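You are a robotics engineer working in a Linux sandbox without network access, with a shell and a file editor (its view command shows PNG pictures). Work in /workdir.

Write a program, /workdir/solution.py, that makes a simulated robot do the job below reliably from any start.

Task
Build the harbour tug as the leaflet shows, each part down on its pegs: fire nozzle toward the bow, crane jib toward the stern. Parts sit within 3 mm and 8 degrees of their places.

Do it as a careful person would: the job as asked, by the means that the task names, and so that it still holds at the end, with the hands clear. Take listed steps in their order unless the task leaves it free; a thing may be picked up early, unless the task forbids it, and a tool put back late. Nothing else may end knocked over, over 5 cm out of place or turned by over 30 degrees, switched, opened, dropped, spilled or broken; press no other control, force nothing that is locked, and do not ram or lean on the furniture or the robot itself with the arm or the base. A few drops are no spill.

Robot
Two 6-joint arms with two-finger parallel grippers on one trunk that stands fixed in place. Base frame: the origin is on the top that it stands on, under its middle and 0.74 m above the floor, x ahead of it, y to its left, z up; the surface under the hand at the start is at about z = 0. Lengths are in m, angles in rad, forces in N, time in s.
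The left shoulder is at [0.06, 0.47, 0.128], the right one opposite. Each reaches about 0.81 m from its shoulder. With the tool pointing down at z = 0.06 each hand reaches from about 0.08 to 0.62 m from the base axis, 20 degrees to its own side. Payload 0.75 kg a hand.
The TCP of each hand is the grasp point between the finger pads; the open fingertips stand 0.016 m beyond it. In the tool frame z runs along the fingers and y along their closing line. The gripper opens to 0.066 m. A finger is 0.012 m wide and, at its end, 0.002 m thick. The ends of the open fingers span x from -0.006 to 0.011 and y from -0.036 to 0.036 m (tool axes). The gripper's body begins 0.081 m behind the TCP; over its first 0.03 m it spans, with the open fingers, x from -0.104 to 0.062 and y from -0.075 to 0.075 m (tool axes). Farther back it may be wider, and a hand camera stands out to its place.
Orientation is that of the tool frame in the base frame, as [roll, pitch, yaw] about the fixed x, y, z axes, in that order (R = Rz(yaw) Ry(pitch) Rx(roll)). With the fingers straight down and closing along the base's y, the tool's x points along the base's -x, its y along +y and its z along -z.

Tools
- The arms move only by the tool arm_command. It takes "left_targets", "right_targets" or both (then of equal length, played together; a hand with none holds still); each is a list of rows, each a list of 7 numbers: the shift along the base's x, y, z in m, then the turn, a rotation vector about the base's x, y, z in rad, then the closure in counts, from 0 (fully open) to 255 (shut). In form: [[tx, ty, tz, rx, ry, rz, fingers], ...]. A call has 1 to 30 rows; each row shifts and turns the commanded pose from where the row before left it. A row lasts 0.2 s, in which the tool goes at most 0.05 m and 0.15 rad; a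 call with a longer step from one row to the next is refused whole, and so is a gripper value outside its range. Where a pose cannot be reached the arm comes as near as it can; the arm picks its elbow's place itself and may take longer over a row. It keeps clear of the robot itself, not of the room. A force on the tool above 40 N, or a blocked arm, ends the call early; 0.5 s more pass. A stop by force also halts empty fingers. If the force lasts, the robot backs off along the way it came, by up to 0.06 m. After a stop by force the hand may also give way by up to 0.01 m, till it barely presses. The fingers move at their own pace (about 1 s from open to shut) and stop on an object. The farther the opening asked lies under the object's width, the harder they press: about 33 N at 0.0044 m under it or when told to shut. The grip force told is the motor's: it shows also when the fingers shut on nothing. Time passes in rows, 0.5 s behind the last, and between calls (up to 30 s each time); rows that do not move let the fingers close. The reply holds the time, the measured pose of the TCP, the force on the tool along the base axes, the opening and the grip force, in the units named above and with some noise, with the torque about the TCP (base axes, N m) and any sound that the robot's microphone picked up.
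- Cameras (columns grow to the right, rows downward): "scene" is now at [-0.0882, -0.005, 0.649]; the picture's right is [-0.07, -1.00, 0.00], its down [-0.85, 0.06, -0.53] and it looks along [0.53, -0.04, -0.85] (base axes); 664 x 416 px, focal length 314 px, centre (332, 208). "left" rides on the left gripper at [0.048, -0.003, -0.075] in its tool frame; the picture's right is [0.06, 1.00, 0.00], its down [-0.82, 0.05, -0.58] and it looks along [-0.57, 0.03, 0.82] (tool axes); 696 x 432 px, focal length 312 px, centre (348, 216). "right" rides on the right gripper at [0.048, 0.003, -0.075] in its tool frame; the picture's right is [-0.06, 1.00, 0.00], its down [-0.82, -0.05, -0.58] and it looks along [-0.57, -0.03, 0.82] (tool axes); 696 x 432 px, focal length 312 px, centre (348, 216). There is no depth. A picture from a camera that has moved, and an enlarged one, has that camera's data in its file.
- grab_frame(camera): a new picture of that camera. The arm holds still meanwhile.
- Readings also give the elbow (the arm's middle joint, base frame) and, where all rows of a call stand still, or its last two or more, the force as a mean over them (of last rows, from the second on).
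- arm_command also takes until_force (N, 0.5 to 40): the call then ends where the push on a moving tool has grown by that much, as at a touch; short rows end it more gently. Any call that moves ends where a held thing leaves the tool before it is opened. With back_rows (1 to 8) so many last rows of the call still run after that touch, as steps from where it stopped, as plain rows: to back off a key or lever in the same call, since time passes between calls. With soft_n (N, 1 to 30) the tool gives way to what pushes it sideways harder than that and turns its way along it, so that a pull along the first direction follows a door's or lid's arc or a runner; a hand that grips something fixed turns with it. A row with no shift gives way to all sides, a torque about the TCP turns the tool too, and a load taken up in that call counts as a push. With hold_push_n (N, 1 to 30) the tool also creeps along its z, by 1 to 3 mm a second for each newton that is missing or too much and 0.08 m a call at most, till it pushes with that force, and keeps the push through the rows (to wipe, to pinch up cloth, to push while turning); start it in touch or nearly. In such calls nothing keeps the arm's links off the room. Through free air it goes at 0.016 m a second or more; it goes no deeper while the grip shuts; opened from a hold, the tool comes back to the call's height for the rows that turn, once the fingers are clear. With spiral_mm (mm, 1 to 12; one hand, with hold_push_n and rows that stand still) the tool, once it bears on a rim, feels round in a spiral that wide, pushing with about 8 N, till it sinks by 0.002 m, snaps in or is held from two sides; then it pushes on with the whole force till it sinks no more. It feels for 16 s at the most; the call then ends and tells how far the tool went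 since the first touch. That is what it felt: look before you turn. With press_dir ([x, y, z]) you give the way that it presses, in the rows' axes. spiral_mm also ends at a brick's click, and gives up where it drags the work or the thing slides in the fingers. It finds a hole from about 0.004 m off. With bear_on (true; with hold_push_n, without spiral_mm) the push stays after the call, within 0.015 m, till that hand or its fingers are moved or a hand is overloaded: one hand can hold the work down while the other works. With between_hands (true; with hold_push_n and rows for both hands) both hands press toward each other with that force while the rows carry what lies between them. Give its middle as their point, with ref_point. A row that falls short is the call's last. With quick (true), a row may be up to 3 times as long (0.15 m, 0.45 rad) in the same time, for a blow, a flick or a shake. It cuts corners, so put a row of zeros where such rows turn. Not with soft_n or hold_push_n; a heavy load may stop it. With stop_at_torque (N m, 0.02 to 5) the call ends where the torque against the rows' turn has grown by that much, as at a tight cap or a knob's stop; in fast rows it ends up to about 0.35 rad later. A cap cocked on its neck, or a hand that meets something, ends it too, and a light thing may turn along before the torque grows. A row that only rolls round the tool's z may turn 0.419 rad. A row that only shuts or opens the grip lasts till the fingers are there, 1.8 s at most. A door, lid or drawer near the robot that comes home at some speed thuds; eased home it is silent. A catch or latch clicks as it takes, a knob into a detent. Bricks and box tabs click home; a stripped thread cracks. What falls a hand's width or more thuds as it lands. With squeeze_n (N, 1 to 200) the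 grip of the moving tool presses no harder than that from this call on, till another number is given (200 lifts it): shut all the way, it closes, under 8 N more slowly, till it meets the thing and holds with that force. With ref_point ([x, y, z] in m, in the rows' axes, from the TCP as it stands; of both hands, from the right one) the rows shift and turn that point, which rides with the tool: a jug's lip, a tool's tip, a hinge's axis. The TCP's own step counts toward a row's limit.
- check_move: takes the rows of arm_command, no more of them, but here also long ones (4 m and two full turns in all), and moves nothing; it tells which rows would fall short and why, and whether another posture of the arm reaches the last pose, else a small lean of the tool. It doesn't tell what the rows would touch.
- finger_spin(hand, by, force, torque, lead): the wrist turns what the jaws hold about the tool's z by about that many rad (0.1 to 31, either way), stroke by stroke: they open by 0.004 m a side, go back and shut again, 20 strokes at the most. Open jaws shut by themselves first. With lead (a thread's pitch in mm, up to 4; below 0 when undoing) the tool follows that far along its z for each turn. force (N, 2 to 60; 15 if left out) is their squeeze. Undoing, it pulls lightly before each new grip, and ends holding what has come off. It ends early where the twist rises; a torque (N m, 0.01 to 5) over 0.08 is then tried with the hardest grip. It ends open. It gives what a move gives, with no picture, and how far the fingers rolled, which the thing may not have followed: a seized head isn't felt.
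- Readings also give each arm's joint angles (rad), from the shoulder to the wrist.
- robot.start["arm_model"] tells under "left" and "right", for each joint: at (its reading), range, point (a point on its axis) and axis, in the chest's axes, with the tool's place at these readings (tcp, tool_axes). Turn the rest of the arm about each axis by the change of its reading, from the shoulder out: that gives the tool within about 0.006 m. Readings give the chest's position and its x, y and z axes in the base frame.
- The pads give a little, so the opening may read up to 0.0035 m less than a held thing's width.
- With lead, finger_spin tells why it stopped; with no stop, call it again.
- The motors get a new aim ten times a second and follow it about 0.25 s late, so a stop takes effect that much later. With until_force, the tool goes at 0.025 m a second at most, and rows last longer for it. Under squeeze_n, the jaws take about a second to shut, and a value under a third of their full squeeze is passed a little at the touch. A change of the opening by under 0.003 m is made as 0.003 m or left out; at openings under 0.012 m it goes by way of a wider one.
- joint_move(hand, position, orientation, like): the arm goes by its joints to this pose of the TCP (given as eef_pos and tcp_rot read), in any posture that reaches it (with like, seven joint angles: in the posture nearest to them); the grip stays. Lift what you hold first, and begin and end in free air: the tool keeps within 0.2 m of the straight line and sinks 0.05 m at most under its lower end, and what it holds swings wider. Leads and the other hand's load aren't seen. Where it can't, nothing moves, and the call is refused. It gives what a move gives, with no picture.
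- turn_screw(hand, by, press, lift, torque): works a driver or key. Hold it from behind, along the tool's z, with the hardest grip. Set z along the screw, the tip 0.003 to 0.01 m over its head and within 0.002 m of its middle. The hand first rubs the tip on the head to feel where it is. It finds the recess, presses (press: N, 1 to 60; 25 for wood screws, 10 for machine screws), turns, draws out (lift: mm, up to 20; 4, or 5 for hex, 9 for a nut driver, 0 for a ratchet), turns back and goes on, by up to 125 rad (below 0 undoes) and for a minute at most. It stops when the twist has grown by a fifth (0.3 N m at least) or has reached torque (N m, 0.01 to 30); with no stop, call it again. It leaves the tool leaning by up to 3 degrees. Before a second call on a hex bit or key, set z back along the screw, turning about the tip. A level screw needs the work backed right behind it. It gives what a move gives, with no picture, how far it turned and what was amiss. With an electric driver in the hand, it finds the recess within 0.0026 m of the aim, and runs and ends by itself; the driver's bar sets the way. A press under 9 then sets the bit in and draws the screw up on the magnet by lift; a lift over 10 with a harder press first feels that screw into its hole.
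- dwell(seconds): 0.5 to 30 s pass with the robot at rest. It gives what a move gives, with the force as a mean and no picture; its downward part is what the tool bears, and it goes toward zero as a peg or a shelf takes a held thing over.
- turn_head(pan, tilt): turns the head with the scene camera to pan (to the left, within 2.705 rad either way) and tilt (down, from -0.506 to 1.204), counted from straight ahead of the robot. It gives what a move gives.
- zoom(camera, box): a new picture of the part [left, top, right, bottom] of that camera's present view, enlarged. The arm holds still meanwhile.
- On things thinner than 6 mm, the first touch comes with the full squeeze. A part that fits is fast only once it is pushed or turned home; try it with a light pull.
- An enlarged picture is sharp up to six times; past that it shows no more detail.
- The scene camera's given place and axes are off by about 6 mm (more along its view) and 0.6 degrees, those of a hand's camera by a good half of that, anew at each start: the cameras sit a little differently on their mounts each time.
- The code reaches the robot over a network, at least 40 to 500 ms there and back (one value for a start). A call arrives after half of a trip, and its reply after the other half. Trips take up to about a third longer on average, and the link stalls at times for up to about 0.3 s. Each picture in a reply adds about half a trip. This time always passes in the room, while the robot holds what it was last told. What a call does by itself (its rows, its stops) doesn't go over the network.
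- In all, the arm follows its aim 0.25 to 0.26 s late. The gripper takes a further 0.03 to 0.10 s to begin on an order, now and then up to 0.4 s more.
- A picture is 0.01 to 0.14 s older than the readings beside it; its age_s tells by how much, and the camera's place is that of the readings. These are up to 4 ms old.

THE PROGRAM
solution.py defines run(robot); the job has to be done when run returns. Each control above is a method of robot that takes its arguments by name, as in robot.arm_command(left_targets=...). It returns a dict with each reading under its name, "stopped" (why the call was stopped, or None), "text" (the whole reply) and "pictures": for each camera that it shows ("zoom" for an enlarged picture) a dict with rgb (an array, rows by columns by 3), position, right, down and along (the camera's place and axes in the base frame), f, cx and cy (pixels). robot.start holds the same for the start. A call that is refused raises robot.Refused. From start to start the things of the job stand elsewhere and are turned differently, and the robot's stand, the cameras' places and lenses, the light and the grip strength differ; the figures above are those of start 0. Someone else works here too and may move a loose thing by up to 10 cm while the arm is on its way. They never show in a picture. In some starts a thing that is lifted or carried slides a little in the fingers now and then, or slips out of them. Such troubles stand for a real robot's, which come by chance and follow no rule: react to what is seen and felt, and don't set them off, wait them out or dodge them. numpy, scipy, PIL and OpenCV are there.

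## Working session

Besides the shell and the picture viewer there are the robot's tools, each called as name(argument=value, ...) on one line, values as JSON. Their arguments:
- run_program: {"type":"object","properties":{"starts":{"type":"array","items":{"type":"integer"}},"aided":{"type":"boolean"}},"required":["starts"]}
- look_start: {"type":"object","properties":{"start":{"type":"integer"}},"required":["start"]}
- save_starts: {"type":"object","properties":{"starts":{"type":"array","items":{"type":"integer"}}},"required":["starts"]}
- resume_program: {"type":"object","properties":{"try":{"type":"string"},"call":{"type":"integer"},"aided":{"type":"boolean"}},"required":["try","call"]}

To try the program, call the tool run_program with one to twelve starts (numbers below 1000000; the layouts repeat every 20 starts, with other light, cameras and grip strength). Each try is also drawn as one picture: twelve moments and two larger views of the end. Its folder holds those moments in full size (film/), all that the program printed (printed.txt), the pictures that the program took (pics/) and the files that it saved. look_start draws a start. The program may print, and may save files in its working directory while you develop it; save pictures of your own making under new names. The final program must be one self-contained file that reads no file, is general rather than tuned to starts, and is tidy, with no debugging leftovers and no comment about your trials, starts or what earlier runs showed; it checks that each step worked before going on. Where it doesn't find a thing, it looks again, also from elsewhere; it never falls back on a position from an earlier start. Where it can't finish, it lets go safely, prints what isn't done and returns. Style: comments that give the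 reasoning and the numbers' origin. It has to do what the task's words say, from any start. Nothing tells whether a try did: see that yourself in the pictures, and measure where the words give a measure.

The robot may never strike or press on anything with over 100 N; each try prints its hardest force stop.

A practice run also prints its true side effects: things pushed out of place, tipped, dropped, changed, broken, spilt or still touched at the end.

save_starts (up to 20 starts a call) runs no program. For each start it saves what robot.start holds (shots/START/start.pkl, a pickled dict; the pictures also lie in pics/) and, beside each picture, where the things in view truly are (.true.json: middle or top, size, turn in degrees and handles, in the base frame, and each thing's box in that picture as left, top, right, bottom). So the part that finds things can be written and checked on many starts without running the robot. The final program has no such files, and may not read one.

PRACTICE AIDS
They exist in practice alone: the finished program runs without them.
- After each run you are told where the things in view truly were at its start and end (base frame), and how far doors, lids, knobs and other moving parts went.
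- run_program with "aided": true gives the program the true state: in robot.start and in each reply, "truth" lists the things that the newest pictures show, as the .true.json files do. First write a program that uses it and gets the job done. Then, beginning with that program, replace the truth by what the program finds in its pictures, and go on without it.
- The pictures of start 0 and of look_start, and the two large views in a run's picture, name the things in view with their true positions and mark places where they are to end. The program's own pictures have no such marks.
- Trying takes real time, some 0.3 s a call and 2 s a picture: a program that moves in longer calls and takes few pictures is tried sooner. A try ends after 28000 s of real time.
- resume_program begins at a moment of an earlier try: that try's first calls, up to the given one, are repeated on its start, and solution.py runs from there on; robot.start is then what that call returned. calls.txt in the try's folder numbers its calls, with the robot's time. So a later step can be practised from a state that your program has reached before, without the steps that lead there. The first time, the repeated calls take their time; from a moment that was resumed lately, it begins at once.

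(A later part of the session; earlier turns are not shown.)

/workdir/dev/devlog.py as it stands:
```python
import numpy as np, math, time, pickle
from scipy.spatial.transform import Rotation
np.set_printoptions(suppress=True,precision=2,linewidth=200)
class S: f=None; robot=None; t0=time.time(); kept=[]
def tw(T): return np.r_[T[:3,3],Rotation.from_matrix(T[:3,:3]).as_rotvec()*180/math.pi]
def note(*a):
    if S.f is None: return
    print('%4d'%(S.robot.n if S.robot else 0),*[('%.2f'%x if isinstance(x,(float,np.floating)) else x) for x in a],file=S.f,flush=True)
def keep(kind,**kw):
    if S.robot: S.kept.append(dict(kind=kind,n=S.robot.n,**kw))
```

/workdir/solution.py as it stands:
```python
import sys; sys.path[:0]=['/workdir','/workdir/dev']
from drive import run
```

```bash
cd /workdir; sed -n 1970,2232p final.py; cat dev/drive.py dev/searchtest.py dev/searchcheck.py
```

```text
        if step.support != "hull":
            # The support has 0.3 mm of play on its own pegs.
            support = hull @ self.room.built[STEP_OF[step.support]]
            fit = self.built_part(arm, pictures[1], step.support, support, spread(0.3, 0.5), things)
            if fit.quality > self.SURE:
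                return arm.camera @ fit.T @ pose(step.place)
        return hull @ self.room.seat(step)

    def built_part(self, eye, picture, name, T, doubt, things=()):
        """The fit of a part of the tug that is expected at a pose (true frame)."""
        others = [thing for thing in self.room.fixtures()[2:] if np.linalg.norm((thing[1] - T)[:3, 3]) > 4]
        return locate(SHAPES[name], picture, [inverse(eye.camera) @ T], doubt, 1.5, self.covers(eye, [*others, *things]))

# --------------------------------------------------------------------------
# Building.
# --------------------------------------------------------------------------

class Builder:
    TRIES = 10    # at a step, before it is given up

    def __init__(self, robot):
        self.arms = [Arm(robot, side) for side in ("left", "right")]
        head = Head(robot)
        self.gauge = Gauge(*self.arms, head)
        self.room = Room(self.gauge, self.arms)
        self.planner, self.look = Planner(self.room), Lookout(self.room, head)
        self.refused, self.upset, self.lost_near = robot.Refused, False, None

    def do(self, step):
        """Brings a step's part onto its pegs, by way of a stopover or two if need be."""
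        for _ in range(3):
            self.advance(step)
            if step in self.room.built:
                return
        raise Impasse(f"the {step.name} comes no nearer to its place")

    def advance(self, step):
        """Brings a step's part onto its pegs, or to a place from where that can be done."""
        if step.name in self.look.missing():
            self.look.search(self.lost_near)
        parts = self.look.candidates(step.name)
        if not parts:
            raise Impasse(f"the {step.name} is nowhere to be seen")
        # Of two alike, one that sits badly on the tug comes first.
        parts = [part for part in parts if part.pose[2, 3] > DECK_HEIGHT / 2] or parts
        finishes = self.planner.finishes(step, but=parts[0])
        for pick in itertools.islice(self.planner.choices(parts, finishes), 40):
            arm, hold = pick.arm, pick.hold
            T = pick.part.pose @ pick.turn @ hold.tool
            if self.room.go(arm, T @ LOOK, min(FULL_GAP, hold.width + TO_TAKE), [T]):
                break
        else:
            self.lost_near = parts[0].middle
            for part in parts:
                self.look.distrust(part)
            raise Impasse(f"no hand can take the {step.name}")
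        try:
            self.take(pick)
            if pick.direct:
                self.build_in(arm, step)
            else:
                self.set_down(arm, finishes)
        except Mishap:
            self.planner.blame(pick)
            raise

    def take(self, pick):
        """Grips a part that the hand is looking at, and lifts it."""
        arm, part, hold = pick.arm, pick.part, pick.hold
        part.pose = planned = part.pose @ pick.turn
        self.lost_near = part.middle
        if not self.look.loose_part(arm, part):
            raise Mishap(f"the {part.name} is no longer there")
        if apart(planned, part.pose, 20, 20):
            raise Mishap(f"the {part.name} doesn't lie as it seemed to")
        T = part.pose @ hold.tool
        if self.room.clearance(arm, raised(T, 1), arm.gap, but=part) < -0.5:
            raise Mishap(f"there is no room to grip the {part.name}")
        arm.move(T @ pose((0, 0, -24)), pace=15)
        # Each move misses by 1 to 2 mm, and the next makes up for what is steady in that.
        for _ in range(4):
            arm.move(T, pace=10)
            miss = np.linalg.norm((arm.tool - T)[:3, 3])
            if miss < 2.5:
                break
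        if miss > 4:
            raise Mishap(f"the {arm.name} hand doesn't get down to the {part.name}")
        arm.grip(0)
        # The pads give by up to 3.5 mm.
        if not (hold.width - 4.5 if hold.shut is None else 8) < arm.gap < hold.width + 1:
            raise Mishap(f"the fingers haven't got the {part.name} by its sides")
        # The fingers centre and square the part; along them it stays where it stood.
        held = inverse(hold.tool if hold.shut is None else hold.shut)
        held[[0, 2], 3] = (inverse(arm.tool) @ part.pose)[[0, 2], 3]
        self.room.loose.remove(part)
        arm.load, arm.load_quality = Part(part.name, held), 0.7
        arm.move(raised(T, 25), pace=8)
        self.look.load(arm)

    def set_down(self, arm, finishes):
        """Stands the held part on the table, where a hand can take it to build it in."""
        name = arm.load.name
        for _ in range(3):
            for T in itertools.islice(self.planner.stopovers(arm, finishes), 20):
                if self.room.go(arm, raised(T, 40), then=[T]):
                    break
            else:
                raise Impasse(f"there is no free place for the {name}")
            planned = arm.load.pose
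            # A part that can't be made out is set down as it was last seen.
            with contextlib.suppress(Mishap):
                self.look.load(arm)
            if not apart(planned, arm.load.pose, 8, 6):
                break
        T = raised(T, -carry(T @ arm.load.pose, SHAPES[name].corners)[:, 2].min())
        arm.move(raised(T, 8), pace=10)
        # The table's height is known to 3 mm, and the arm is soft.
        arm.move(raised(T, -3), pace=2.5, touch=True)
        place = arm.tool @ arm.load.pose
        # A part that leans far may fall either way, and is looked for anew.
        self.lost_near = place[:3, 3]
        if stands(place):
            self.room.loose.append(Part(name, upright(*place[:2, 3], 0, yaw_of(place))))
        self.let_go(arm, TO_TAKE)
        arm.move(arm.eased(arm.tool @ LOOK, 0), pace=15)

    def let_go(self, arm, room):
        """Eases the push, opens the fingers by so much and draws them clear of the surface."""
        T = arm.tool
        arm.move(raised(T, 0.5), touch=True)
        arm.load = None
        arm.grip(min(arm.gap + 1 + room, FULL_GAP))
        arm.move(raised(T, 12), pace=6)

    def build_in(self, arm, step):
        """Carries the held part over its pegs, sets it on them and checks it there."""
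        T, turn = self.carry_over(arm, step)
        # The last tries feel about, as the pegs are hidden under the part.
        for nudge in ((0, 0), (0, 0), (0, 1.2), (0, -1.2), (1.2, 0), (-1.2, 0)):
            arm.move(raised(T, HOVER), pace=8)
            seat = self.aim(arm, step) @ turn
            planned, T = T, seat @ inverse(arm.load.pose)
            if (apart(planned, T, 8, 8) or not arm.reaches(T)
                    or self.room.clearance(arm, raised(T, 2), arm.gap + TO_LEAVE - 2) < -0.5):
                T, turn = self.carry_over(arm, step)
            elif self.push_home(arm, seat @ pose((*nudge, 0))):
                break
        else:
            raise Mishap(f"the {step.name} doesn't go onto its pegs")
        self.let_go(arm, TO_LEAVE)
        arm.move(arm.eased(raised(arm.tool, HOVER), 0), pace=10)
        self.check(arm, step)

    def carry_over(self, arm, step):
        """Brings the held part above its pegs. Gives the tool's pose at the seat, and the part's turn."""
        for _, turn in self.planner.seatings(arm, step, inverse(arm.load.pose), arm.gap + 1):
            T = self.gauge.hull @ self.room.seat(step) @ turn @ inverse(arm.load.pose)
            if self.room.go(arm, arm.eased(raised(T, HOVER + 22), 0), then=[raised(T, HOVER), T]):
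                return T, turn
        raise Mishap(f"the {step.name} can't be set in as it is held")

    def aim(self, arm, step):
        """Measures the held part and its seat in the same picture. Gives the seat (true frame)."""
        round_seat = carry(self.gauge.hull @ self.room.seat(step), grid((-30, 30), (-30, 30), 0))
        wide = arm.shoot()
        zoom = arm.zoom(np.vstack([carry(arm.tool @ arm.load.pose, SHAPES[step.name].corners), round_seat]), 1.1)
        self.look.load(arm, zoom)
        return self.look.seat(arm, step, [wide, zoom])

    def push_home(self, arm, seat):
        """Lowers the held part onto its pegs, and says whether it went all the way down.

        The pegs' bevels guide a part that is up to 1.5 mm off, and a move
        misses by about 1 mm. A part that lands on the pegs is tried again.
        """
        T = seat @ inverse(arm.load.pose)
        for _ in range(2):
            for height in (PEG_HEIGHT + 13, PEG_HEIGHT + 5):
                arm.move(raised(T, height), pace=5)
            # The arm gives by about 1 mm a newton, and a part needs up to 10 N.
            for depth, stuck in ((2, PEG_HEIGHT - 0.5), (3, PEG_HEIGHT - 2), (7, PEG_HEIGHT - 2), (12, 0)):
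                arm.move(raised(T, -depth), pace=3, touch=True)
                height = (inverse(seat) @ arm.tool @ arm.load.pose)[2, 3]
                if not 0.8 < height < stuck:
                    break
            if height < 2:
                # It may have slid up the fingers instead of down the pegs.
                self.look.load(arm)
                return (inverse(seat) @ arm.tool @ arm.load.pose)[2, 3] < 2
        return False

    def check(self, arm, step):
        """Looks at a part that has been let go, and notes it as built if it sits in its place."""
        shape, seat = SHAPES[step.name], self.gauge.hull @ self.room.seat(step)
        # Until that is seen, it counts as a loose part, which would be set in anew.
        part = Part(step.name, seat)
        self.room.loose.append(part)
        pictures = [arm.shoot(), arm.zoom(carry(seat, shape.corners), 1.8)]
        seat = self.look.seat(arm, step, pictures, [(shape, seat)])
        fit = self.look.built_part(arm, pictures[1], step.name, seat, spread((0.5, 0.5, 1.5), (1.5, 1.5, 3)))
        off = inverse(seat) @ arm.camera @ fit.T
        # The task allows 3 mm and 8 degrees.
        if fit.quality < self.look.SURE or apart(off, np.eye(4), 2.5, 6):
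            raise Mishap(f"the {step.name} doesn't sit in its place")
        self.room.loose.remove(part)
        yaw = 0 if step.name == "capstan" else yaw_of(off)
        self.room.built[step] = self.room.seat(step) @ upright(*off[:2, 3].clip(-0.3, 0.3), 0, yaw)
        # Once the last of its kind is built in, any further sighting of it was wrong.
        self.room.loose = [other for other in self.room.loose if other.name in self.look.wanted()]

    def recover(self):
        """Frees both hands after a mishap."""
        for arm in self.arms:
            if arm.adrift or arm.load or not arm.parked_at(arm.tool):
                arm.grip(0 if arm.load else min(FULL_GAP, arm.gap + TO_TAKE))
                if arm.load and arm.gap < 5:
                    self.lost_near, arm.load = arm.tool[:3, 3], None
                arm.move(arm.eased(raised(arm.tool, 35), 0), pace=8)
                if arm.adrift:
                    arm.anchor()
        if self.look.lost_hull:
            self.look.find_hull()
        for arm in self.arms:
            if arm.load:
                step = next(step for step in LEAFLET if step not in self.room.built)
                self.set_down(arm, self.planner.finishes(step))

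    def persist(self, action, *arguments):
        """Repeats an action till it goes through, tidying up after each mishap. Says whether it did."""
        impasses = 0
        for _ in range(self.TRIES):
            try:
                if self.upset:
                    self.recover()
                self.upset = False
                action(*arguments)
                return True
            except (Mishap, self.refused) as mishap:
                print(f"Setback: {mishap}.")
                self.upset, impasses = True, impasses + isinstance(mishap, Impasse)
                if impasses == 3:
                    break
        return False

    def build(self):
        """Gauges both arms on the hull, finds everything else and follows the leaflet."""
        look = self.look
        stages = [*[(arm.anchor,) for arm in self.arms], (look.find_hull,),
                  *[(look.calibrate, arm) for arm in self.arms],
                  (look.find_hull,), (look.find_furniture,), (look.search,),
                  *[(self.do, step) for step in LEAFLET]]
        for stage in stages:
            if not self.persist(*stage):
                break
        look.lost_hull = False
        self.persist(self.room.park_both)


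def run(robot):
    builder = Builder(robot)
    builder.build()
    left = [step.name for step in LEAFLET if step not in builder.room.built]
    print("Not built in: " + ", ".join(left) + "." if left else "The tug is built.")
"""development entry: logs every call and note"""
import sys,time,traceback,pickle; sys.path[:0]=['/workdir','/workdir/dev']
import devlog
from base import Rec
import importlib.util, shutil, os
def load():
    shutil.copy('/workdir/tug.py','tug_used.txt')
    import tug; return tug
def run(robot0,what=None):
    import cv2,resource; cv2.setNumThreads(1)
    tug=load(); robot=Rec(robot0); devlog.S.robot=robot; devlog.S.f=open('notes.txt','w'); devlog.S.kept=[]; t=time.time()
    try: (what or tug.run)(robot)
    except Exception: devlog.note(traceback.format_exc()); print(traceback.format_exc()[-600:])
    finally: robot.save(); pickle.dump(devlog.S.kept,open('kept.pkl','wb')); devlog.note('real',time.time()-t,'cpu',time.process_time(),'MB',resource.getrusage(0).ru_maxrss/1e3); print('calls',robot.n,'real %.0f'%(time.time()-t))
"""development only: stops once the kit has been looked for"""
import sys; sys.path[:0]=['/workdir','/workdir/dev']
import drive, devlog
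def what(robot):
    import tug
    b=tug.Builder(robot)
    class Done(Exception): pass
    def do(step): raise Done
    b.do=do
    try: b.build()
    except Done: pass
    devlog.keep('loose',parts=[(p.name,p.pose,p.quality) for p in b.room.loose],chosen=[(p.name,p.pose,p.quality) for n in b.look.wanted() for p in b.look.candidates(n)])
    print('missing',b.look.missing(),'known',len(b.room.loose))
def run(robot): drive.run(robot,what)
"""compares what search-only runs found with the layouts"""
import sys,glob,pickle,re; sys.path[:0]=['/workdir','/workdir/dev']
from mock import *
for d in sorted(glob.glob(f'/workdir/runs/{sys.argv[1]}_start*')):
    s=int(d.split('start')[1]); K=pickle.load(open(d+'/kept.pkl','rb')); room=next((k for k in K if k['kind']=='room'),None)
    if room is None: print(s,'no room'); continue
    k=next((k for k in K if k['kind']=='loose'),None); parts=k['parts'] if k else [(n,T,1) for n,T in room['loose']]; truth=layout(s%20)['loose']; out=[]
    for n,T in truth:
        m=[(P,q) for nn,P,q in parts if nn==n and np.linalg.norm((P-T)[:2,3])<25]
        if not m: out.append('MISSED %s %s'%(n,T[:2,3].round()))
        elif n!='capstan':
            e=wrap(yaw_of(m[0][0])-yaw_of(T)) if n in ONE_WAY else wrap(2*(yaw_of(m[0][0])-yaw_of(T)))/2
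            if abs(e)>6*DEG: out.append('yaw %s %.0f'%(n,e/DEG))
    for nn,P,q in parts:
        if not any(nn==n and np.linalg.norm((P-T)[:2,3])<25 for n,T in truth):
            out.append('%s %s %s q%.2f'%('PHANTOM' if not k or any(c[0]==nn and np.allclose(c[1],P) for c in k['chosen']) else 'spare',nn,P[:2,3].round(),q))
    print(s,'calls',room['n'],'min q %.2f'%min(q for _,_,q in parts),'cards',[T[:2,3].round().tolist() for T in room['cards']],'wall',room['wall'],'; '.join(out))
```

```bash
cd /workdir; ps aux | grep dumplooks | head; pkill -f dumplooks; sleep 1; pkill -f dumplooks; (time ./py dev/mock.py 0 1 2 3 4 5 6 7 8 9 > /tmp/m1.txt 2>&1) 2>/tmp/t1.txt & (./py dev/mock.py 10 11 12 13 14 15 16 17 18 19 > /tmp/m2.txt 2>&1); wait; cut -c1-200 /tmp/m1.txt /tmp/m2.txt | tail -50; cat /tmp/t1.txt
```

```text
agent     9484  0.0  0.0   4320  2624 ?        S    01:47   0:00 grep dumplooks
0 cpu 36 moves 396 asks 355 anchor windlass:l4.4>r0.3
1 cpu 29 moves 410 asks 70 mast:l9.4*>r0.1; radar:l4.4>r0.2
2 cpu 33 moves 432 asks 184 wheelhouse:l7.5*>r0.4; mast:l4.3>r0.1; radar:l4.3>r0.1
3 cpu 18 moves 391 asks 72 radar:l4.3>r0.2
4 cpu 43 moves 485 asks 441 bollard:l8.9*>r0.1; bollard:l4.6>r0.1; deck hatch:r10.7*>r0.3; lifeboat:r15.6*>r1.8; deckhouse:l5.0>r0.5; crane jib:l4.3>r0.1; radar:l4.3>r0.1
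5 cpu 14 moves 368 asks 137 radar:l3.2
6 cpu 15 moves 372 asks 131 smoke stack:l3.1; radar:r3.4
7 cpu 21 moves 418 asks 157 deck hatch:r4.5>l0.3; smoke stack:r7.2*>l0.3
8 cpu 21 moves 407 asks 132 deck hatch:r4.9>l0.3; roof:r10.4*>l0.5
9 cpu 22 moves 445 asks 103 deckhouse:l5.0>r0.7; crane jib:l4.3>r0.1; smoke stack:l4.4>r0.2; radar:l4.3>r0.1
10 cpu 32 moves 416 asks 74 mast:l4.3>r0.1; radar:l4.3>r0.1
11 cpu 31 moves 431 asks 88 anchor windlass:l4.4>r0.2; life raft:l4.6>r0.1; smoke stack:r4.1; radar:l4.3>r0.1
12 cpu 25 moves 366 asks 223 anchor windlass:r3.1; smoke stack:l4.2
13 cpu 20 moves 406 asks 122 lifeboat:r10.3*>r1.8; crane jib:l4.3>r0.2; smoke stack:l4.2
14 cpu 23 moves 422 asks 185 deck hatch:r4.6>l0.3; fire nozzle:r9.8*>r0.1; radar:l4.3>r0.2
15 cpu 22 moves 391 asks 171 mast:l3.1; radar:l4.3>r0.1
16 cpu 19 moves 392 asks 96 deckhouse:l5.1>r0.5; fire nozzle:r7.9*>r0.1; smoke stack:r4.1
17 cpu 29 moves 442 asks 129 life raft:l6.2>l0.6; crane jib:l12.9*>l0.4; mast:l4.4>r0.1; radar:l4.3>r0.1
18 cpu 25 moves 456 asks 83 deckhouse:l5.0>r0.5; crane jib:l4.3>r0.2; smoke stack:r9.7*>r0.2; mast:l4.5>r0.1; radar:l4.3>r0.1
19 cpu 19 moves 418 asks 66 anchor windlass:l4.4>r0.2; crane post:l4.3>r0.1; smoke stack:r4.4>r0.2

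real	6m0.029s
user	4m10.944s
sys	0m1.329s
```

```bash
cd /workdir; printf "import sys; sys.path[:0]=['/workdir','/workdir/dev']\nfrom searchtest import run\n" > solution.py; cat solution.py
```

```text
import sys; sys.path[:0]=['/workdir','/workdir/dev']
from searchtest import run
```

run_program(starts=[111,119,131,139,104,117,103,110,101,116,109,112])

```text
start 111: the program ran to its end; ended at 440 s after 162 calls; force stops 0; side effects: none; picture: runs/024_start111/film.png
truly, at the start (base frame, m): tug hull middle [0.297, -0.124, 0.037], turned -90.0 degrees; deckhouse middle [0.445, -0.052, 0.017], turned 80.0 degrees; towing winch middle [0.28, -0.505, 0.015], turned 84.0 degrees; towing post middle [0.227, 0.182, 0.014], turned 85.0 degrees; deck hatch middle [0.131, -0.599, 0.006], turned 145.0 degrees; anchor windlass middle [0.303, 0.281, 0.012], turned 141.0 degrees; capstan middle [0.28, -0.392, 0.011], turned -63.0 degrees; bollard middle [0.497, 0.351, 0.01], turned 78.0 degrees; bollard middle [0.412, -0.509, 0.01], turned 17.0 degrees; life raft middle [0.467, -0.508, 0.011], turned -64.0 degrees; lifeboat middle [0.465, -0.348, 0.012], turned -88.0 degrees; crane post middle [0.325, 0.16, 0.022], turned 158.0 degrees; crane jib middle [0.314, 0.22, 0.012], turned 163.0 degrees; smoke stack middle [0.2, -0.11, 0.02], turned 174.0 degrees; smoke stack middle [0.315, -0.618, 0.02], turned -127.0 degrees; fire nozzle middle [0.41, -0.393, 0.013], turned 100.0 degrees
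truly, at the end (base frame, m): tug hull middle [0.297, -0.124, 0.037], turned -90.0 degrees; deckhouse middle [0.445, -0.052, 0.017], turned 80.0 degrees; towing winch middle [0.28, -0.505, 0.015], turned 84.0 degrees; towing post middle [0.227, 0.182, 0.014], turned 85.0 degrees; deck hatch middle [0.131, -0.599, 0.006], turned 145.0 degrees; anchor windlass middle [0.303, 0.281, 0.012], turned 141.0 degrees; capstan middle [0.28, -0.392, 0.011], turned -63.0 degrees; bollard middle [0.497, 0.351, 0.01], turned 78.0 degrees; bollard middle [0.412, -0.509, 0.01], turned 17.0 degrees; life raft middle [0.467, -0.508, 0.011], turned -64.0 degrees; lifeboat middle [0.465, -0.348, 0.012], turned -88.0 degrees; crane post middle [0.325, 0.16, 0.022], turned 158.0 degrees; crane jib middle [0.314, 0.22, 0.012], turned 163.0 degrees; smoke stack middle [0.2, -0.11, 0.02], turned 174.0 degrees; smoke stack middle [0.315, -0.618, 0.02], turned -127.0 degrees; fire nozzle middle [0.41, -0.393, 0.013], turned 100.0 degrees
missing [] known 20
calls 162 real 1641

start 119: the program ran to its end; ended at 314 s after 147 calls; force stops 0; side effects: none; picture: runs/024_start119/film.png
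truly, at the start (base frame, m): tug hull middle [0.301, -0.24, 0.037], turned -90.0 degrees; deckhouse middle [0.189, 0.054, 0.017], turned 34.0 degrees; towing winch middle [0.386, -0.618, 0.015], turned 95.0 degrees; towing post middle [0.202, 0.175, 0.014], turned 55.0 degrees; deck hatch middle [0.164, -0.672, 0.006], turned 77.0 degrees; anchor windlass middle [0.375, 0.173, 0.012], turned 130.0 degrees; capstan middle [0.392, -0.179, 0.011], turned -94.0 degrees; bollard middle [0.337, 0.113, 0.01], turned 161.0 degrees; bollard middle [0.412, -0.505, 0.01], turned 60.0 degrees; life raft middle [0.238, -0.499, 0.011], turned -3.0 degrees; life raft middle [0.424, -0.136, 0.011], turned -39.0 degrees; lifeboat middle [0.349, -0.719, 0.012], turned 139.0 degrees; crane post middle [0.363, 0.236, 0.022], turned -20.0 degrees; crane jib middle [0.154, -0.164, 0.012], turned 39.0 degrees; smoke stack middle [0.321, -0.022, 0.02], turned -98.0 degrees; smoke stack middle [0.225, -0.606, 0.02], turned -38.0 degrees
truly, at the end (base frame, m): tug hull middle [0.301, -0.24, 0.037], turned -90.0 degrees; deckhouse middle [0.189, 0.054, 0.017], turned 34.0 degrees; towing winch middle [0.386, -0.618, 0.015], turned 95.0 degrees; towing post middle [0.202, 0.175, 0.014], turned 55.0 degrees; deck hatch middle [0.164, -0.672, 0.006], turned 77.0 degrees; anchor windlass middle [0.375, 0.173, 0.012], turned 130.0 degrees; capstan middle [0.392, -0.179, 0.011], turned -94.0 degrees; bollard middle [0.337, 0.113, 0.01], turned 161.0 degrees; bollard middle [0.412, -0.505, 0.01], turned 60.0 degrees; life raft middle [0.238, -0.499, 0.011], turned -3.0 degrees; life raft middle [0.424, -0.136, 0.011], turned -39.0 degrees; lifeboat middle [0.349, -0.719, 0.012], turned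 139.0 degrees; crane post middle [0.363, 0.236, 0.022], turned -20.0 degrees; crane jib middle [0.154, -0.164, 0.012], turned 39.0 degrees; smoke stack middle [0.321, -0.022, 0.02], turned -98.0 degrees; smoke stack middle [0.225, -0.606, 0.02], turned -38.0 degrees
missing [] known 22
calls 147 real 1549

start 131: the program ran to its end; ended at 432 s after 167 calls; force stops 0; side effects: none; picture: runs/024_start131/film.png
truly, at the start (base frame, m): tug hull middle [0.297, -0.123, 0.037], turned -90.0 degrees; deckhouse middle [0.445, -0.051, 0.017], turned 80.0 degrees; towing winch middle [0.28, -0.505, 0.015], turned 84.0 degrees; towing post middle [0.227, 0.182, 0.014], turned 85.0 degrees; deck hatch middle [0.132, -0.598, 0.006], turned 145.0 degrees; anchor windlass middle [0.303, 0.281, 0.012], turned 141.0 degrees; capstan middle [0.28, -0.392, 0.011], turned -63.0 degrees; bollard middle [0.497, 0.351, 0.01], turned 78.0 degrees; bollard middle [0.412, -0.509, 0.01], turned 17.0 degrees; life raft middle [0.467, -0.508, 0.011], turned -64.0 degrees; lifeboat middle [0.465, -0.348, 0.012], turned -88.0 degrees; crane post middle [0.325, 0.16, 0.022], turned 158.0 degrees; crane jib middle [0.313, 0.22, 0.012], turned 163.0 degrees; smoke stack middle [0.2, -0.11, 0.02], turned 174.0 degrees; smoke stack middle [0.315, -0.618, 0.02], turned -127.0 degrees; fire nozzle middle [0.41, -0.393, 0.013], turned 100.0 degrees
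truly, at the end (base frame, m): tug hull middle [0.297, -0.123, 0.037], turned -90.0 degrees; deckhouse middle [0.445, -0.051, 0.017], turned 80.0 degrees; towing winch middle [0.28, -0.505, 0.015], turned 84.0 degrees; towing post middle [0.227, 0.182, 0.014], turned 85.0 degrees; deck hatch middle [0.132, -0.598, 0.006], turned 145.0 degrees; anchor windlass middle [0.303, 0.281, 0.012], turned 141.0 degrees; capstan middle [0.28, -0.392, 0.011], turned -63.0 degrees; bollard middle [0.497, 0.351, 0.01], turned 78.0 degrees; bollard middle [0.412, -0.509, 0.01], turned 17.0 degrees; life raft middle [0.467, -0.508, 0.011], turned -64.0 degrees; lifeboat middle [0.465, -0.348, 0.012], turned -88.0 degrees; crane post middle [0.325, 0.16, 0.022], turned 158.0 degrees; crane jib middle [0.313, 0.22, 0.012], turned 163.0 degrees; smoke stack middle [0.2, -0.11, 0.02], turned 174.0 degrees; smoke stack middle [0.315, -0.618, 0.02], turned -127.0 degrees; fire nozzle middle [0.41, -0.393, 0.013], turned 100.0 degrees
missing [] known 21
calls 167 real 1689

start 139: the program ran to its end; ended at 306 s after 145 calls; force stops 0; side effects: none; picture: runs/024_start139/film.png
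truly, at the start (base frame, m): tug hull middle [0.301, -0.24, 0.037], turned -90.0 degrees; deckhouse middle [0.189, 0.054, 0.017], turned 34.0 degrees; towing winch middle [0.386, -0.618, 0.015], turned 95.0 degrees; towing post middle [0.202, 0.175, 0.014], turned 55.0 degrees; deck hatch middle [0.164, -0.672, 0.006], turned 77.0 degrees; anchor windlass middle [0.375, 0.173, 0.012], turned 130.0 degrees; capstan middle [0.392, -0.179, 0.011], turned -94.0 degrees; bollard middle [0.337, 0.113, 0.01], turned 161.0 degrees; bollard middle [0.412, -0.505, 0.01], turned 60.0 degrees; life raft middle [0.238, -0.499, 0.011], turned -3.0 degrees; life raft middle [0.424, -0.136, 0.011], turned -39.0 degrees; lifeboat middle [0.349, -0.719, 0.012], turned 139.0 degrees; crane post middle [0.363, 0.236, 0.022], turned -20.0 degrees; crane jib middle [0.154, -0.164, 0.012], turned 39.0 degrees; smoke stack middle [0.321, -0.022, 0.02], turned -98.0 degrees; smoke stack middle [0.225, -0.606, 0.02], turned -38.0 degrees
truly, at the end (base frame, m): tug hull middle [0.301, -0.24, 0.037], turned -90.0 degrees; deckhouse middle [0.189, 0.054, 0.017], turned 34.0 degrees; towing winch middle [0.386, -0.618, 0.015], turned 95.0 degrees; towing post middle [0.202, 0.175, 0.014], turned 55.0 degrees; deck hatch middle [0.164, -0.672, 0.006], turned 77.0 degrees; anchor windlass middle [0.375, 0.173, 0.012], turned 130.0 degrees; capstan middle [0.392, -0.179, 0.011], turned -94.0 degrees; bollard middle [0.337, 0.113, 0.01], turned 161.0 degrees; bollard middle [0.412, -0.505, 0.01], turned 60.0 degrees; life raft middle [0.238, -0.499, 0.011], turned -3.0 degrees; life raft middle [0.424, -0.136, 0.011], turned -39.0 degrees; lifeboat middle [0.349, -0.719, 0.012], turned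 139.0 degrees; crane post middle [0.363, 0.236, 0.022], turned -20.0 degrees; crane jib middle [0.154, -0.164, 0.012], turned 39.0 degrees; smoke stack middle [0.321, -0.022, 0.02], turned -98.0 degrees; smoke stack middle [0.225, -0.606, 0.02], turned -38.0 degrees
missing [] known 23
calls 145 real 1533

start 104: the program ran to its end; ended at 188 s after 110 calls; force stops 0; side effects: none; picture: runs/024_start104/film.png
truly, at the start (base frame, m): tug hull middle [0.307, -0.165, 0.037], turned 91.0 degrees; deckhouse middle [0.399, 0.163, 0.017], turned -69.0 degrees; towing winch middle [0.383, -0.456, 0.015], turned -70.0 degrees; towing post middle [0.473, -0.041, 0.014], turned 99.0 degrees; deck hatch middle [0.548, -0.16, 0.006], turned -158.0 degrees; anchor windlass middle [0.29, 0.306, 0.012], turned -46.0 degrees; capstan middle [0.17, -0.279, 0.011], turned 159.0 degrees; bollard middle [0.431, 0.051, 0.01], turned -153.0 degrees; bollard middle [0.493, -0.158, 0.01], turned -117.0 degrees; life raft middle [0.3, -0.496, 0.011], turned -169.0 degrees; life raft middle [0.4, 0.268, 0.011], turned -140.0 degrees; lifeboat middle [0.18, -0.541, 0.012], turned 75.0 degrees; crane post middle [0.181, -0.071, 0.022], turned -85.0 degrees; crane jib middle [0.278, 0.237, 0.012], turned 175.0 degrees; smoke stack middle [0.492, -0.092, 0.02], turned 168.0 degrees; smoke stack middle [0.109, -0.164, 0.02], turned -175.0 degrees
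truly, at the end (base frame, m): tug hull middle [0.307, -0.165, 0.037], turned 91.0 degrees; deckhouse middle [0.399, 0.163, 0.017], turned -69.0 degrees; towing winch middle [0.383, -0.456, 0.015], turned -70.0 degrees; towing post middle [0.473, -0.041, 0.014], turned 99.0 degrees; deck hatch middle [0.548, -0.16, 0.006], turned -158.0 degrees; anchor windlass middle [0.29, 0.306, 0.012], turned -46.0 degrees; capstan middle [0.17, -0.279, 0.011], turned 159.0 degrees; bollard middle [0.431, 0.051, 0.01], turned -153.0 degrees; bollard middle [0.493, -0.158, 0.01], turned -117.0 degrees; life raft middle [0.3, -0.496, 0.011], turned -169.0 degrees; life raft middle [0.4, 0.268, 0.011], turned -140.0 degrees; lifeboat middle [0.18, -0.541, 0.012], turned 75.0 degrees; crane post middle [0.181, -0.071, 0.022], turned -85.0 degrees; crane jib middle [0.278, 0.237, 0.012], turned 175.0 degrees; smoke stack middle [0.492, -0.092, 0.02], turned 168.0 degrees; smoke stack middle [0.109, -0.164, 0.02], turned -175.0 degrees
missing [] known 20
calls 110 real 1381

start 117: the program ran to its end; ended at 239 s after 116 calls; force stops 0; side effects: none; picture: runs/024_start117/film.png
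truly, at the start (base frame, m): tug hull middle [0.282, -0.052, 0.037], turned -89.0 degrees; deckhouse middle [0.383, 0.235, 0.017], turned -71.0 degrees; towing winch middle [0.262, -0.295, 0.015], turned 167.0 degrees; towing post middle [0.185, 0.345, 0.014], turned -117.0 degrees; deck hatch middle [0.474, -0.216, 0.006], turned 166.0 degrees; anchor windlass middle [0.481, 0.048, 0.012], turned 35.0 degrees; capstan middle [0.225, -0.368, 0.011], turned 56.0 degrees; bollard middle [0.086, 0.154, 0.01], turned -39.0 degrees; bollard middle [0.123, -0.267, 0.01], turned -32.0 degrees; life raft middle [0.502, -0.336, 0.011], turned 71.0 degrees; life raft middle [0.083, 0.345, 0.011], turned -31.0 degrees; lifeboat middle [0.333, -0.324, 0.012], turned -147.0 degrees; crane post middle [0.236, 0.248, 0.022], turned 64.0 degrees; crane jib middle [0.385, -0.006, 0.012], turned -102.0 degrees; smoke stack middle [0.118, -0.056, 0.02], turned -175.0 degrees; smoke stack middle [0.38, -0.259, 0.02], turned -70.0 degrees
truly, at the end (base frame, m): tug hull middle [0.282, -0.052, 0.037], turned -89.0 degrees; deckhouse middle [0.383, 0.235, 0.017], turned -71.0 degrees; towing winch middle [0.262, -0.295, 0.015], turned 167.0 degrees; towing post middle [0.185, 0.345, 0.014], turned -117.0 degrees; deck hatch middle [0.474, -0.216, 0.006], turned 166.0 degrees; anchor windlass middle [0.481, 0.048, 0.012], turned 35.0 degrees; capstan middle [0.225, -0.368, 0.011], turned 56.0 degrees; bollard middle [0.086, 0.154, 0.01], turned -39.0 degrees; bollard middle [0.123, -0.267, 0.01], turned -32.0 degrees; life raft middle [0.502, -0.336, 0.011], turned 71.0 degrees; life raft middle [0.083, 0.345, 0.011], turned -31.0 degrees; lifeboat middle [0.333, -0.324, 0.012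], turned -147.0 degrees; crane post middle [0.236, 0.248, 0.022], turned 64.0 degrees; crane jib middle [0.385, -0.006, 0.012], turned -102.0 degrees; smoke stack middle [0.118, -0.056, 0.02], turned -175.0 degrees; smoke stack middle [0.38, -0.259, 0.02], turned -70.0 degrees
missing [] known 20
calls 116 real 1388

start 103: the program ran to its end; ended at 155 s after 97 calls; force stops 0; side effects: none; picture: runs/024_start103/film.png
truly, at the start (base frame, m): tug hull middle [0.297, -0.041, 0.037], turned -91.0 degrees; deckhouse middle [0.456, 0.304, 0.017], turned -103.0 degrees; towing winch middle [0.257, -0.531, 0.015], turned -30.0 degrees; towing post middle [0.181, 0.209, 0.014], turned -110.0 degrees; deck hatch middle [0.171, -0.249, 0.006], turned 141.0 degrees; anchor windlass middle [0.431, 0.012, 0.012], turned 0.0 degrees; capstan middle [0.144, -0.34, 0.011], turned -118.0 degrees; bollard middle [0.31, 0.289, 0.01], turned 172.0 degrees; bollard middle [0.326, -0.377, 0.01], turned -140.0 degrees; life raft middle [0.327, -0.543, 0.011], turned -55.0 degrees; life raft middle [0.25, 0.429, 0.011], turned -28.0 degrees; lifeboat middle [0.419, -0.463, 0.012], turned 158.0 degrees; crane post middle [0.117, 0.095, 0.022], turned -131.0 degrees; crane jib middle [0.464, 0.085, 0.012], turned -152.0 degrees; smoke stack middle [0.443, 0.418, 0.02], turned -42.0 degrees; smoke stack middle [0.479, -0.13, 0.02], turned -134.0 degrees
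truly, at the end (base frame, m): tug hull middle [0.297, -0.041, 0.037], turned -91.0 degrees; deckhouse middle [0.456, 0.304, 0.017], turned -103.0 degrees; towing winch middle [0.257, -0.531, 0.015], turned -30.0 degrees; towing post middle [0.181, 0.209, 0.014], turned -110.0 degrees; deck hatch middle [0.171, -0.249, 0.006], turned 141.0 degrees; anchor windlass middle [0.431, 0.012, 0.012], turned 0.0 degrees; capstan middle [0.144, -0.34, 0.011], turned -118.0 degrees; bollard middle [0.31, 0.289, 0.01], turned 172.0 degrees; bollard middle [0.326, -0.377, 0.01], turned -140.0 degrees; life raft middle [0.327, -0.543, 0.011], turned -55.0 degrees; life raft middle [0.25, 0.429, 0.011], turned -28.0 degrees; lifeboat middle [0.419, -0.463, 0.012], turned 158.0 degrees; crane post middle [0.117, 0.095, 0.022], turned -131.0 degrees; crane jib middle [0.464, 0.085, 0.012], turned -152.0 degrees; smoke stack middle [0.443, 0.418, 0.02], turned -42.0 degrees; smoke stack middle [0.479, -0.13, 0.02], turned -134.0 degrees
missing [] known 20
calls 97 real 739

start 110: the program ran to its end; ended at 146 s after 95 calls; force stops 0; side effects: none; picture: runs/024_start110/film.png
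truly, at the start (base frame, m): tug hull middle [0.302, -0.082, 0.037], turned -95.0 degrees; deckhouse middle [0.427, 0.251, 0.017], turned -96.0 degrees; towing winch middle [0.308, -0.497, 0.015], turned 79.0 degrees; towing post middle [0.505, 0.119, 0.014], turned 171.0 degrees; deck hatch middle [0.199, -0.333, 0.006], turned 91.0 degrees; anchor windlass middle [0.158, 0.136, 0.012], turned -149.0 degrees; capstan middle [0.366, -0.424, 0.011], turned -179.0 degrees; bollard middle [0.22, 0.312, 0.01], turned -146.0 degrees; bollard middle [0.222, -0.466, 0.01], turned -117.0 degrees; life raft middle [0.444, -0.141, 0.011], turned -165.0 degrees; life raft middle [0.493, 0.047, 0.011], turned -6.0 degrees; lifeboat middle [0.519, -0.06, 0.012], turned -163.0 degrees; crane post middle [0.408, 0.439, 0.022], turned -25.0 degrees; crane jib middle [0.446, 0.382, 0.012], turned -39.0 degrees; smoke stack middle [0.364, 0.268, 0.02], turned 52.0 degrees; smoke stack middle [0.42, -0.29, 0.02], turned -172.0 degrees
truly, at the end (base frame, m): tug hull middle [0.302, -0.082, 0.037], turned -95.0 degrees; deckhouse middle [0.427, 0.251, 0.017], turned -96.0 degrees; towing winch middle [0.308, -0.497, 0.015], turned 79.0 degrees; towing post middle [0.505, 0.119, 0.014], turned 171.0 degrees; deck hatch middle [0.199, -0.333, 0.006], turned 91.0 degrees; anchor windlass middle [0.158, 0.136, 0.012], turned -149.0 degrees; capstan middle [0.366, -0.424, 0.011], turned -179.0 degrees; bollard middle [0.22, 0.312, 0.01], turned -146.0 degrees; bollard middle [0.222, -0.466, 0.01], turned -117.0 degrees; life raft middle [0.444, -0.141, 0.011], turned -165.0 degrees; life raft middle [0.493, 0.047, 0.011], turned -6.0 degrees; lifeboat middle [0.519, -0.06, 0.012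], turned -163.0 degrees; crane post middle [0.408, 0.439, 0.022], turned -25.0 degrees; crane jib middle [0.446, 0.382, 0.012], turned -39.0 degrees; smoke stack middle [0.364, 0.268, 0.02], turned 52.0 degrees; smoke stack middle [0.42, -0.29, 0.02], turned -172.0 degrees
missing [] known 20
calls 95 real 776

start 101: the program ran to its end; ended at 145 s after 96 calls; force stops 0; side effects: none; picture: runs/024_start101/film.png
truly, at the start (base frame, m): tug hull middle [0.328, -0.045, 0.037], turned -89.0 degrees; deckhouse middle [0.39, 0.325, 0.017], turned 125.0 degrees; towing winch middle [0.257, -0.328, 0.015], turned 81.0 degrees; towing post middle [0.491, -0.007, 0.014], turned 165.0 degrees; deck hatch middle [0.385, -0.363, 0.006], turned 130.0 degrees; anchor windlass middle [0.132, -0.051, 0.012], turned -53.0 degrees; capstan middle [0.348, -0.437, 0.011], turned -44.0 degrees; bollard middle [0.248, 0.379, 0.01], turned -143.0 degrees; bollard middle [0.178, -0.405, 0.01], turned 60.0 degrees; life raft middle [0.39, -0.278, 0.011], turned -14.0 degrees; life raft middle [0.272, 0.21, 0.011], turned -72.0 degrees; lifeboat middle [0.327, -0.269, 0.012], turned -174.0 degrees; crane post middle [0.205, 0.253, 0.022], turned 97.0 degrees; crane jib middle [0.496, 0.439, 0.012], turned -131.0 degrees; smoke stack middle [0.115, 0.2, 0.02], turned 2.0 degrees; smoke stack middle [0.433, -0.363, 0.02], turned -86.0 degrees
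truly, at the end (base frame, m): tug hull middle [0.328, -0.045, 0.037], turned -89.0 degrees; deckhouse middle [0.39, 0.325, 0.017], turned 125.0 degrees; towing winch middle [0.257, -0.328, 0.015], turned 81.0 degrees; towing post middle [0.491, -0.007, 0.014], turned 165.0 degrees; deck hatch middle [0.385, -0.363, 0.006], turned 130.0 degrees; anchor windlass middle [0.132, -0.051, 0.012], turned -53.0 degrees; capstan middle [0.348, -0.437, 0.011], turned -44.0 degrees; bollard middle [0.248, 0.379, 0.01], turned -143.0 degrees; bollard middle [0.178, -0.405, 0.01], turned 60.0 degrees; life raft middle [0.39, -0.278, 0.011], turned -14.0 degrees; life raft middle [0.272, 0.21, 0.011], turned -72.0 degrees; lifeboat middle [0.327, -0.269, 0.012], turned -174.0 degrees; crane post middle [0.205, 0.253, 0.022], turned 97.0 degrees; crane jib middle [0.496, 0.439, 0.012], turned -131.0 degrees; smoke stack middle [0.115, 0.2, 0.02], turned 2.0 degrees; smoke stack middle [0.433, -0.363, 0.02], turned -86.0 degrees
missing [] known 20
calls 96 real 693

start 116: the program ran to its end; ended at 165 s after 108 calls; force stops 0; side effects: none; picture: runs/024_start116/film.png
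truly, at the start (base frame, m): tug hull middle [0.292, -0.239, 0.037], turned -89.0 degrees; deckhouse middle [0.447, 0.102, 0.017], turned 114.0 degrees; towing winch middle [0.229, -0.561, 0.015], turned -87.0 degrees; towing post middle [0.091, -0.086, 0.014], turned 22.0 degrees; deck hatch middle [0.369, -0.509, 0.006], turned -122.0 degrees; anchor windlass middle [0.177, 0.207, 0.012], turned 54.0 degrees; bollard middle [0.405, 0.208, 0.01], turned 24.0 degrees; bollard middle [0.207, -0.619, 0.01], turned -135.0 degrees; life raft middle [0.297, -0.479, 0.011], turned -83.0 degrees; life raft middle [0.234, 0.15, 0.011], turned -80.0 degrees; lifeboat middle [0.451, -0.438, 0.012], turned 100.0 degrees; crane post middle [0.273, 0.189, 0.022], turned -138.0 degrees; crane jib middle [0.466, -0.101, 0.012], turned -58.0 degrees; smoke stack middle [0.17, -0.114, 0.02], turned -153.0 degrees; smoke stack middle [0.541, -0.281, 0.02], turned 175.0 degrees; fire nozzle middle [0.191, -0.384, 0.013], turned 92.0 degrees
truly, at the end (base frame, m): tug hull middle [0.292, -0.239, 0.037], turned -89.0 degrees; deckhouse middle [0.447, 0.102, 0.017], turned 114.0 degrees; towing winch middle [0.229, -0.561, 0.015], turned -87.0 degrees; towing post middle [0.091, -0.086, 0.014], turned 22.0 degrees; deck hatch middle [0.369, -0.509, 0.006], turned -122.0 degrees; anchor windlass middle [0.177, 0.207, 0.012], turned 54.0 degrees; capstan middle [0.459, -0.612, 0.011], turned -135.0 degrees; bollard middle [0.405, 0.208, 0.01], turned 24.0 degrees; bollard middle [0.207, -0.619, 0.01], turned -135.0 degrees; life raft middle [0.297, -0.479, 0.011], turned -83.0 degrees; life raft middle [0.234, 0.15, 0.011], turned -80.0 degrees; lifeboat middle [0.451, -0.438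, 0.012], turned 100.0 degrees; crane post middle [0.273, 0.189, 0.022], turned -138.0 degrees; crane jib middle [0.466, -0.101, 0.012], turned -58.0 degrees; smoke stack middle [0.17, -0.114, 0.02], turned -153.0 degrees; smoke stack middle [0.541, -0.281, 0.02], turned 175.0 degrees
missing [] known 20
calls 108 real 1392

start 109: the program ran to its end; ended at 313 s after 135 calls; force stops 0; side effects: none; picture: runs/024_start109/film.png
truly, at the start (base frame, m): tug hull middle [0.309, -0.169, 0.037], turned -94.0 degrees; deckhouse middle [0.31, 0.19, 0.017], turned -10.0 degrees; towing winch middle [0.466, -0.368, 0.015], turned -45.0 degrees; towing post middle [0.203, 0.277, 0.014], turned 76.0 degrees; deck hatch middle [0.471, -0.243, 0.006], turned 110.0 degrees; anchor windlass middle [0.043, 0.087, 0.012], turned -11.0 degrees; capstan middle [0.26, -0.448, 0.011], turned -124.0 degrees; bollard middle [0.172, 0.086, 0.01], turned 172.0 degrees; bollard middle [0.46, -0.584, 0.01], turned 94.0 degrees; life raft middle [0.261, -0.393, 0.011], turned 61.0 degrees; life raft middle [0.248, 0.063, 0.011], turned -115.0 degrees; lifeboat middle [0.165, -0.247, 0.012], turned -168.0 degrees; crane post middle [0.453, -0.069, 0.022], turned 68.0 degrees; crane jib middle [0.335, 0.334, 0.012], turned -15.0 degrees; smoke stack middle [0.402, 0.077, 0.02], turned -157.0 degrees; smoke stack middle [0.362, -0.5, 0.02], turned 18.0 degrees
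truly, at the end (base frame, m): tug hull middle [0.309, -0.169, 0.037], turned -94.0 degrees; deckhouse middle [0.31, 0.19, 0.017], turned -10.0 degrees; towing winch middle [0.466, -0.368, 0.015], turned -45.0 degrees; towing post middle [0.203, 0.277, 0.014], turned 76.0 degrees; deck hatch middle [0.471, -0.243, 0.006], turned 110.0 degrees; anchor windlass middle [0.043, 0.087, 0.012], turned -11.0 degrees; capstan middle [0.26, -0.448, 0.011], turned -124.0 degrees; bollard middle [0.172, 0.086, 0.01], turned 172.0 degrees; bollard middle [0.46, -0.584, 0.01], turned 94.0 degrees; life raft middle [0.261, -0.393, 0.011], turned 61.0 degrees; life raft middle [0.248, 0.063, 0.011], turned -115.0 degrees; lifeboat middle [0.165, -0.247, 0.012], turned -168.0 degrees; crane post middle [0.453, -0.069, 0.022], turned 68.0 degrees; crane jib middle [0.335, 0.334, 0.012], turned -15.0 degrees; smoke stack middle [0.402, 0.077, 0.02], turned -157.0 degrees; smoke stack middle [0.362, -0.5, 0.02], turned 18.0 degrees
missing [] known 20
calls 135 real 1533

start 112: the program ran to its end; ended at 133 s after 93 calls; force stops 0; side effects: none; picture: runs/024_start112/film.png
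truly, at the start (base frame, m): tug hull middle [0.238, -0.171, 0.037], turned -91.0 degrees; deckhouse middle [0.396, 0.054, 0.017], turned -65.0 degrees; towing winch middle [0.083, -0.152, 0.015], turned -37.0 degrees; towing post middle [0.115, 0.126, 0.014], turned -128.0 degrees; deck hatch middle [0.321, -0.561, 0.006], turned 65.0 degrees; anchor windlass middle [0.312, 0.206, 0.012], turned -28.0 degrees; capstan middle [0.413, -0.438, 0.011], turned -68.0 degrees; bollard middle [0.106, 0.07, 0.01], turned -45.0 degrees; bollard middle [0.124, -0.321, 0.01], turned -153.0 degrees; life raft middle [0.353, -0.203, 0.011], turned 42.0 degrees; life raft middle [0.17, 0.108, 0.011], turned -149.0 degrees; lifeboat middle [0.096, -0.245, 0.012], turned 24.0 degrees; crane post middle [0.42, -0.064, 0.022], turned -126.0 degrees; crane jib middle [0.429, -0.147, 0.012], turned 48.0 degrees; smoke stack middle [0.375, 0.182, 0.02], turned 17.0 degrees; smoke stack middle [0.402, -0.308, 0.02], turned 171.0 degrees
truly, at the end (base frame, m): tug hull middle [0.238, -0.171, 0.037], turned -91.0 degrees; deckhouse middle [0.396, 0.054, 0.017], turned -65.0 degrees; towing winch middle [0.083, -0.152, 0.015], turned -37.0 degrees; towing post middle [0.115, 0.126, 0.014], turned -128.0 degrees; deck hatch middle [0.321, -0.561, 0.006], turned 65.0 degrees; anchor windlass middle [0.312, 0.206, 0.012], turned -28.0 degrees; capstan middle [0.413, -0.438, 0.011], turned -68.0 degrees; bollard middle [0.106, 0.07, 0.01], turned -45.0 degrees; bollard middle [0.124, -0.321, 0.01], turned -153.0 degrees; life raft middle [0.353, -0.203, 0.011], turned 42.0 degrees; life raft middle [0.17, 0.108, 0.011], turned -149.0 degrees; lifeboat middle [0.096, -0.245, 0.012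], turned 24.0 degrees; crane post middle [0.42, -0.064, 0.022], turned -126.0 degrees; crane jib middle [0.429, -0.147, 0.012], turned 48.0 degrees; smoke stack middle [0.375, 0.182, 0.02], turned 17.0 degrees; smoke stack middle [0.402, -0.308, 0.02], turned 171.0 degrees
missing [] known 20
calls 93 real 1024
```

```bash
cd /workdir; ./py dev/searchcheck.py 024; cat dev/notes.sh; dev/notes.sh 024_start109 90 140 170 | grep -v '^ *$' | tail -60
```

```text
101 calls 96 min q 0.65 cards [[544.0, 185.0], [544.0, -260.0], [540.0, 750.0]] wall -631.0 
103 calls 97 min q 0.60 cards [[544.0, -260.0], [532.0, 205.0], [540.0, 760.0]] wall -634.0 
104 calls 110 min q 0.65 cards [[524.0, -430.0], [556.0, 105.0], [556.0, 655.0]] wall -733.0 PHANTOM bollard [ 501. -163.] q0.75
109 calls 135 min q 0.67 cards [[544.0, -425.0], [520.0, 85.0], [540.0, 655.0]] wall -730.0 
110 calls 95 min q 0.62 cards [[548.0, 250.0], [536.0, -315.0], [540.0, 750.0]] wall -634.0 
111 calls 162 min q 0.67 cards [[528.0, 85.0], [540.0, -360.0], [544.0, 650.0]] wall -733.0 
112 calls 93 min q 0.63 cards [[500.0, -410.0], [492.0, 60.0], [500.0, 600.0]] wall -787.0 
116 calls 108 min q 0.62 cards [[552.0, -20.0], [540.0, -520.0], [544.0, 550.0]] wall -832.0 
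117 calls 116 min q 0.65 cards [[544.0, 175.0], [548.0, -290.0], [548.0, 750.0]] wall -640.0 
119 calls 147 min q 0.62 cards [[544.0, -20.0], [540.0, 555.0], [544.0, -485.0]] wall -829.0 
131 calls 167 min q 0.65 cards [[528.0, 90.0], [536.0, -360.0], [540.0, 645.0]] wall -736.0 
139 calls 145 min q 0.60 cards [[544.0, -15.0], [540.0, 555.0], [544.0, -490.0]] wall -832.0 
#!/bin/bash
# notes of a run without routes and stop dumps: notes.sh run from to
grep -E '^ *[0-9]+ ' runs/$1/notes.txt | grep -v "   route\|    other" | awk -v a=${2:-0} -v b=${3:-99999} '$1>=a && $1<=b' | sed -E 's/np.float(64|32)//g; s/array//g; s/  +/ /g' | cut -c1-${4:-200}
 92 survey [('anchor windlass', [42.0, 86.0], 0, 0.74), ('lifeboat', [165.0, -247.0], 0, 0.67), ('capstan', [261.0, -447.0], 0, 0.65), ('life raft', [262.0, -393.0], 0, 0
 92 survey [('mast', [152.0, -19.0], 0, 0.67)]
 106 survey [('anchor windlass', [40.0, 88.0], 0, 0.74), ('towing post', [199.0, 279.0], 0, 0.74), ('bollard', [169.0, 88.0], 0, 0.77), ('crane jib', [348.0, 332.0], 0, 0
 106 survey []
 106 next view left [368.14 326.31 210. 166.55 -68.26 0. ] 247.00 ['fire nozzle']
 114 survey [('crane jib', [345.0, 329.0], 0, 0.76), ('radar', [390.0, 293.0], 0, 0.63)]
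 114 survey []
 114 next view left [368.14 613.69 210. 179.8 8.52 0. ] 105.80 ['fire nozzle']
 122 survey [('crane jib', [342.0, 329.0], 0, 0.63)]
 122 survey []
 122 next view right [ 241.26 -554.52 210. 38.96 175.73 0. ] 58.00 ['fire nozzle']
 135 survey [('bollard', [458.0, -583.0], 0, 0.73), ('fire nozzle', [356.0, -395.0], 0, 0.67), ('capstan', [258.0, -449.0], 0, 0.68), ('wheelhouse', [181.0, -569.0], 0, 0
 135 survey []
 135 missing []
 135 real 1532.87 cpu 293.06 MB 226.94
```

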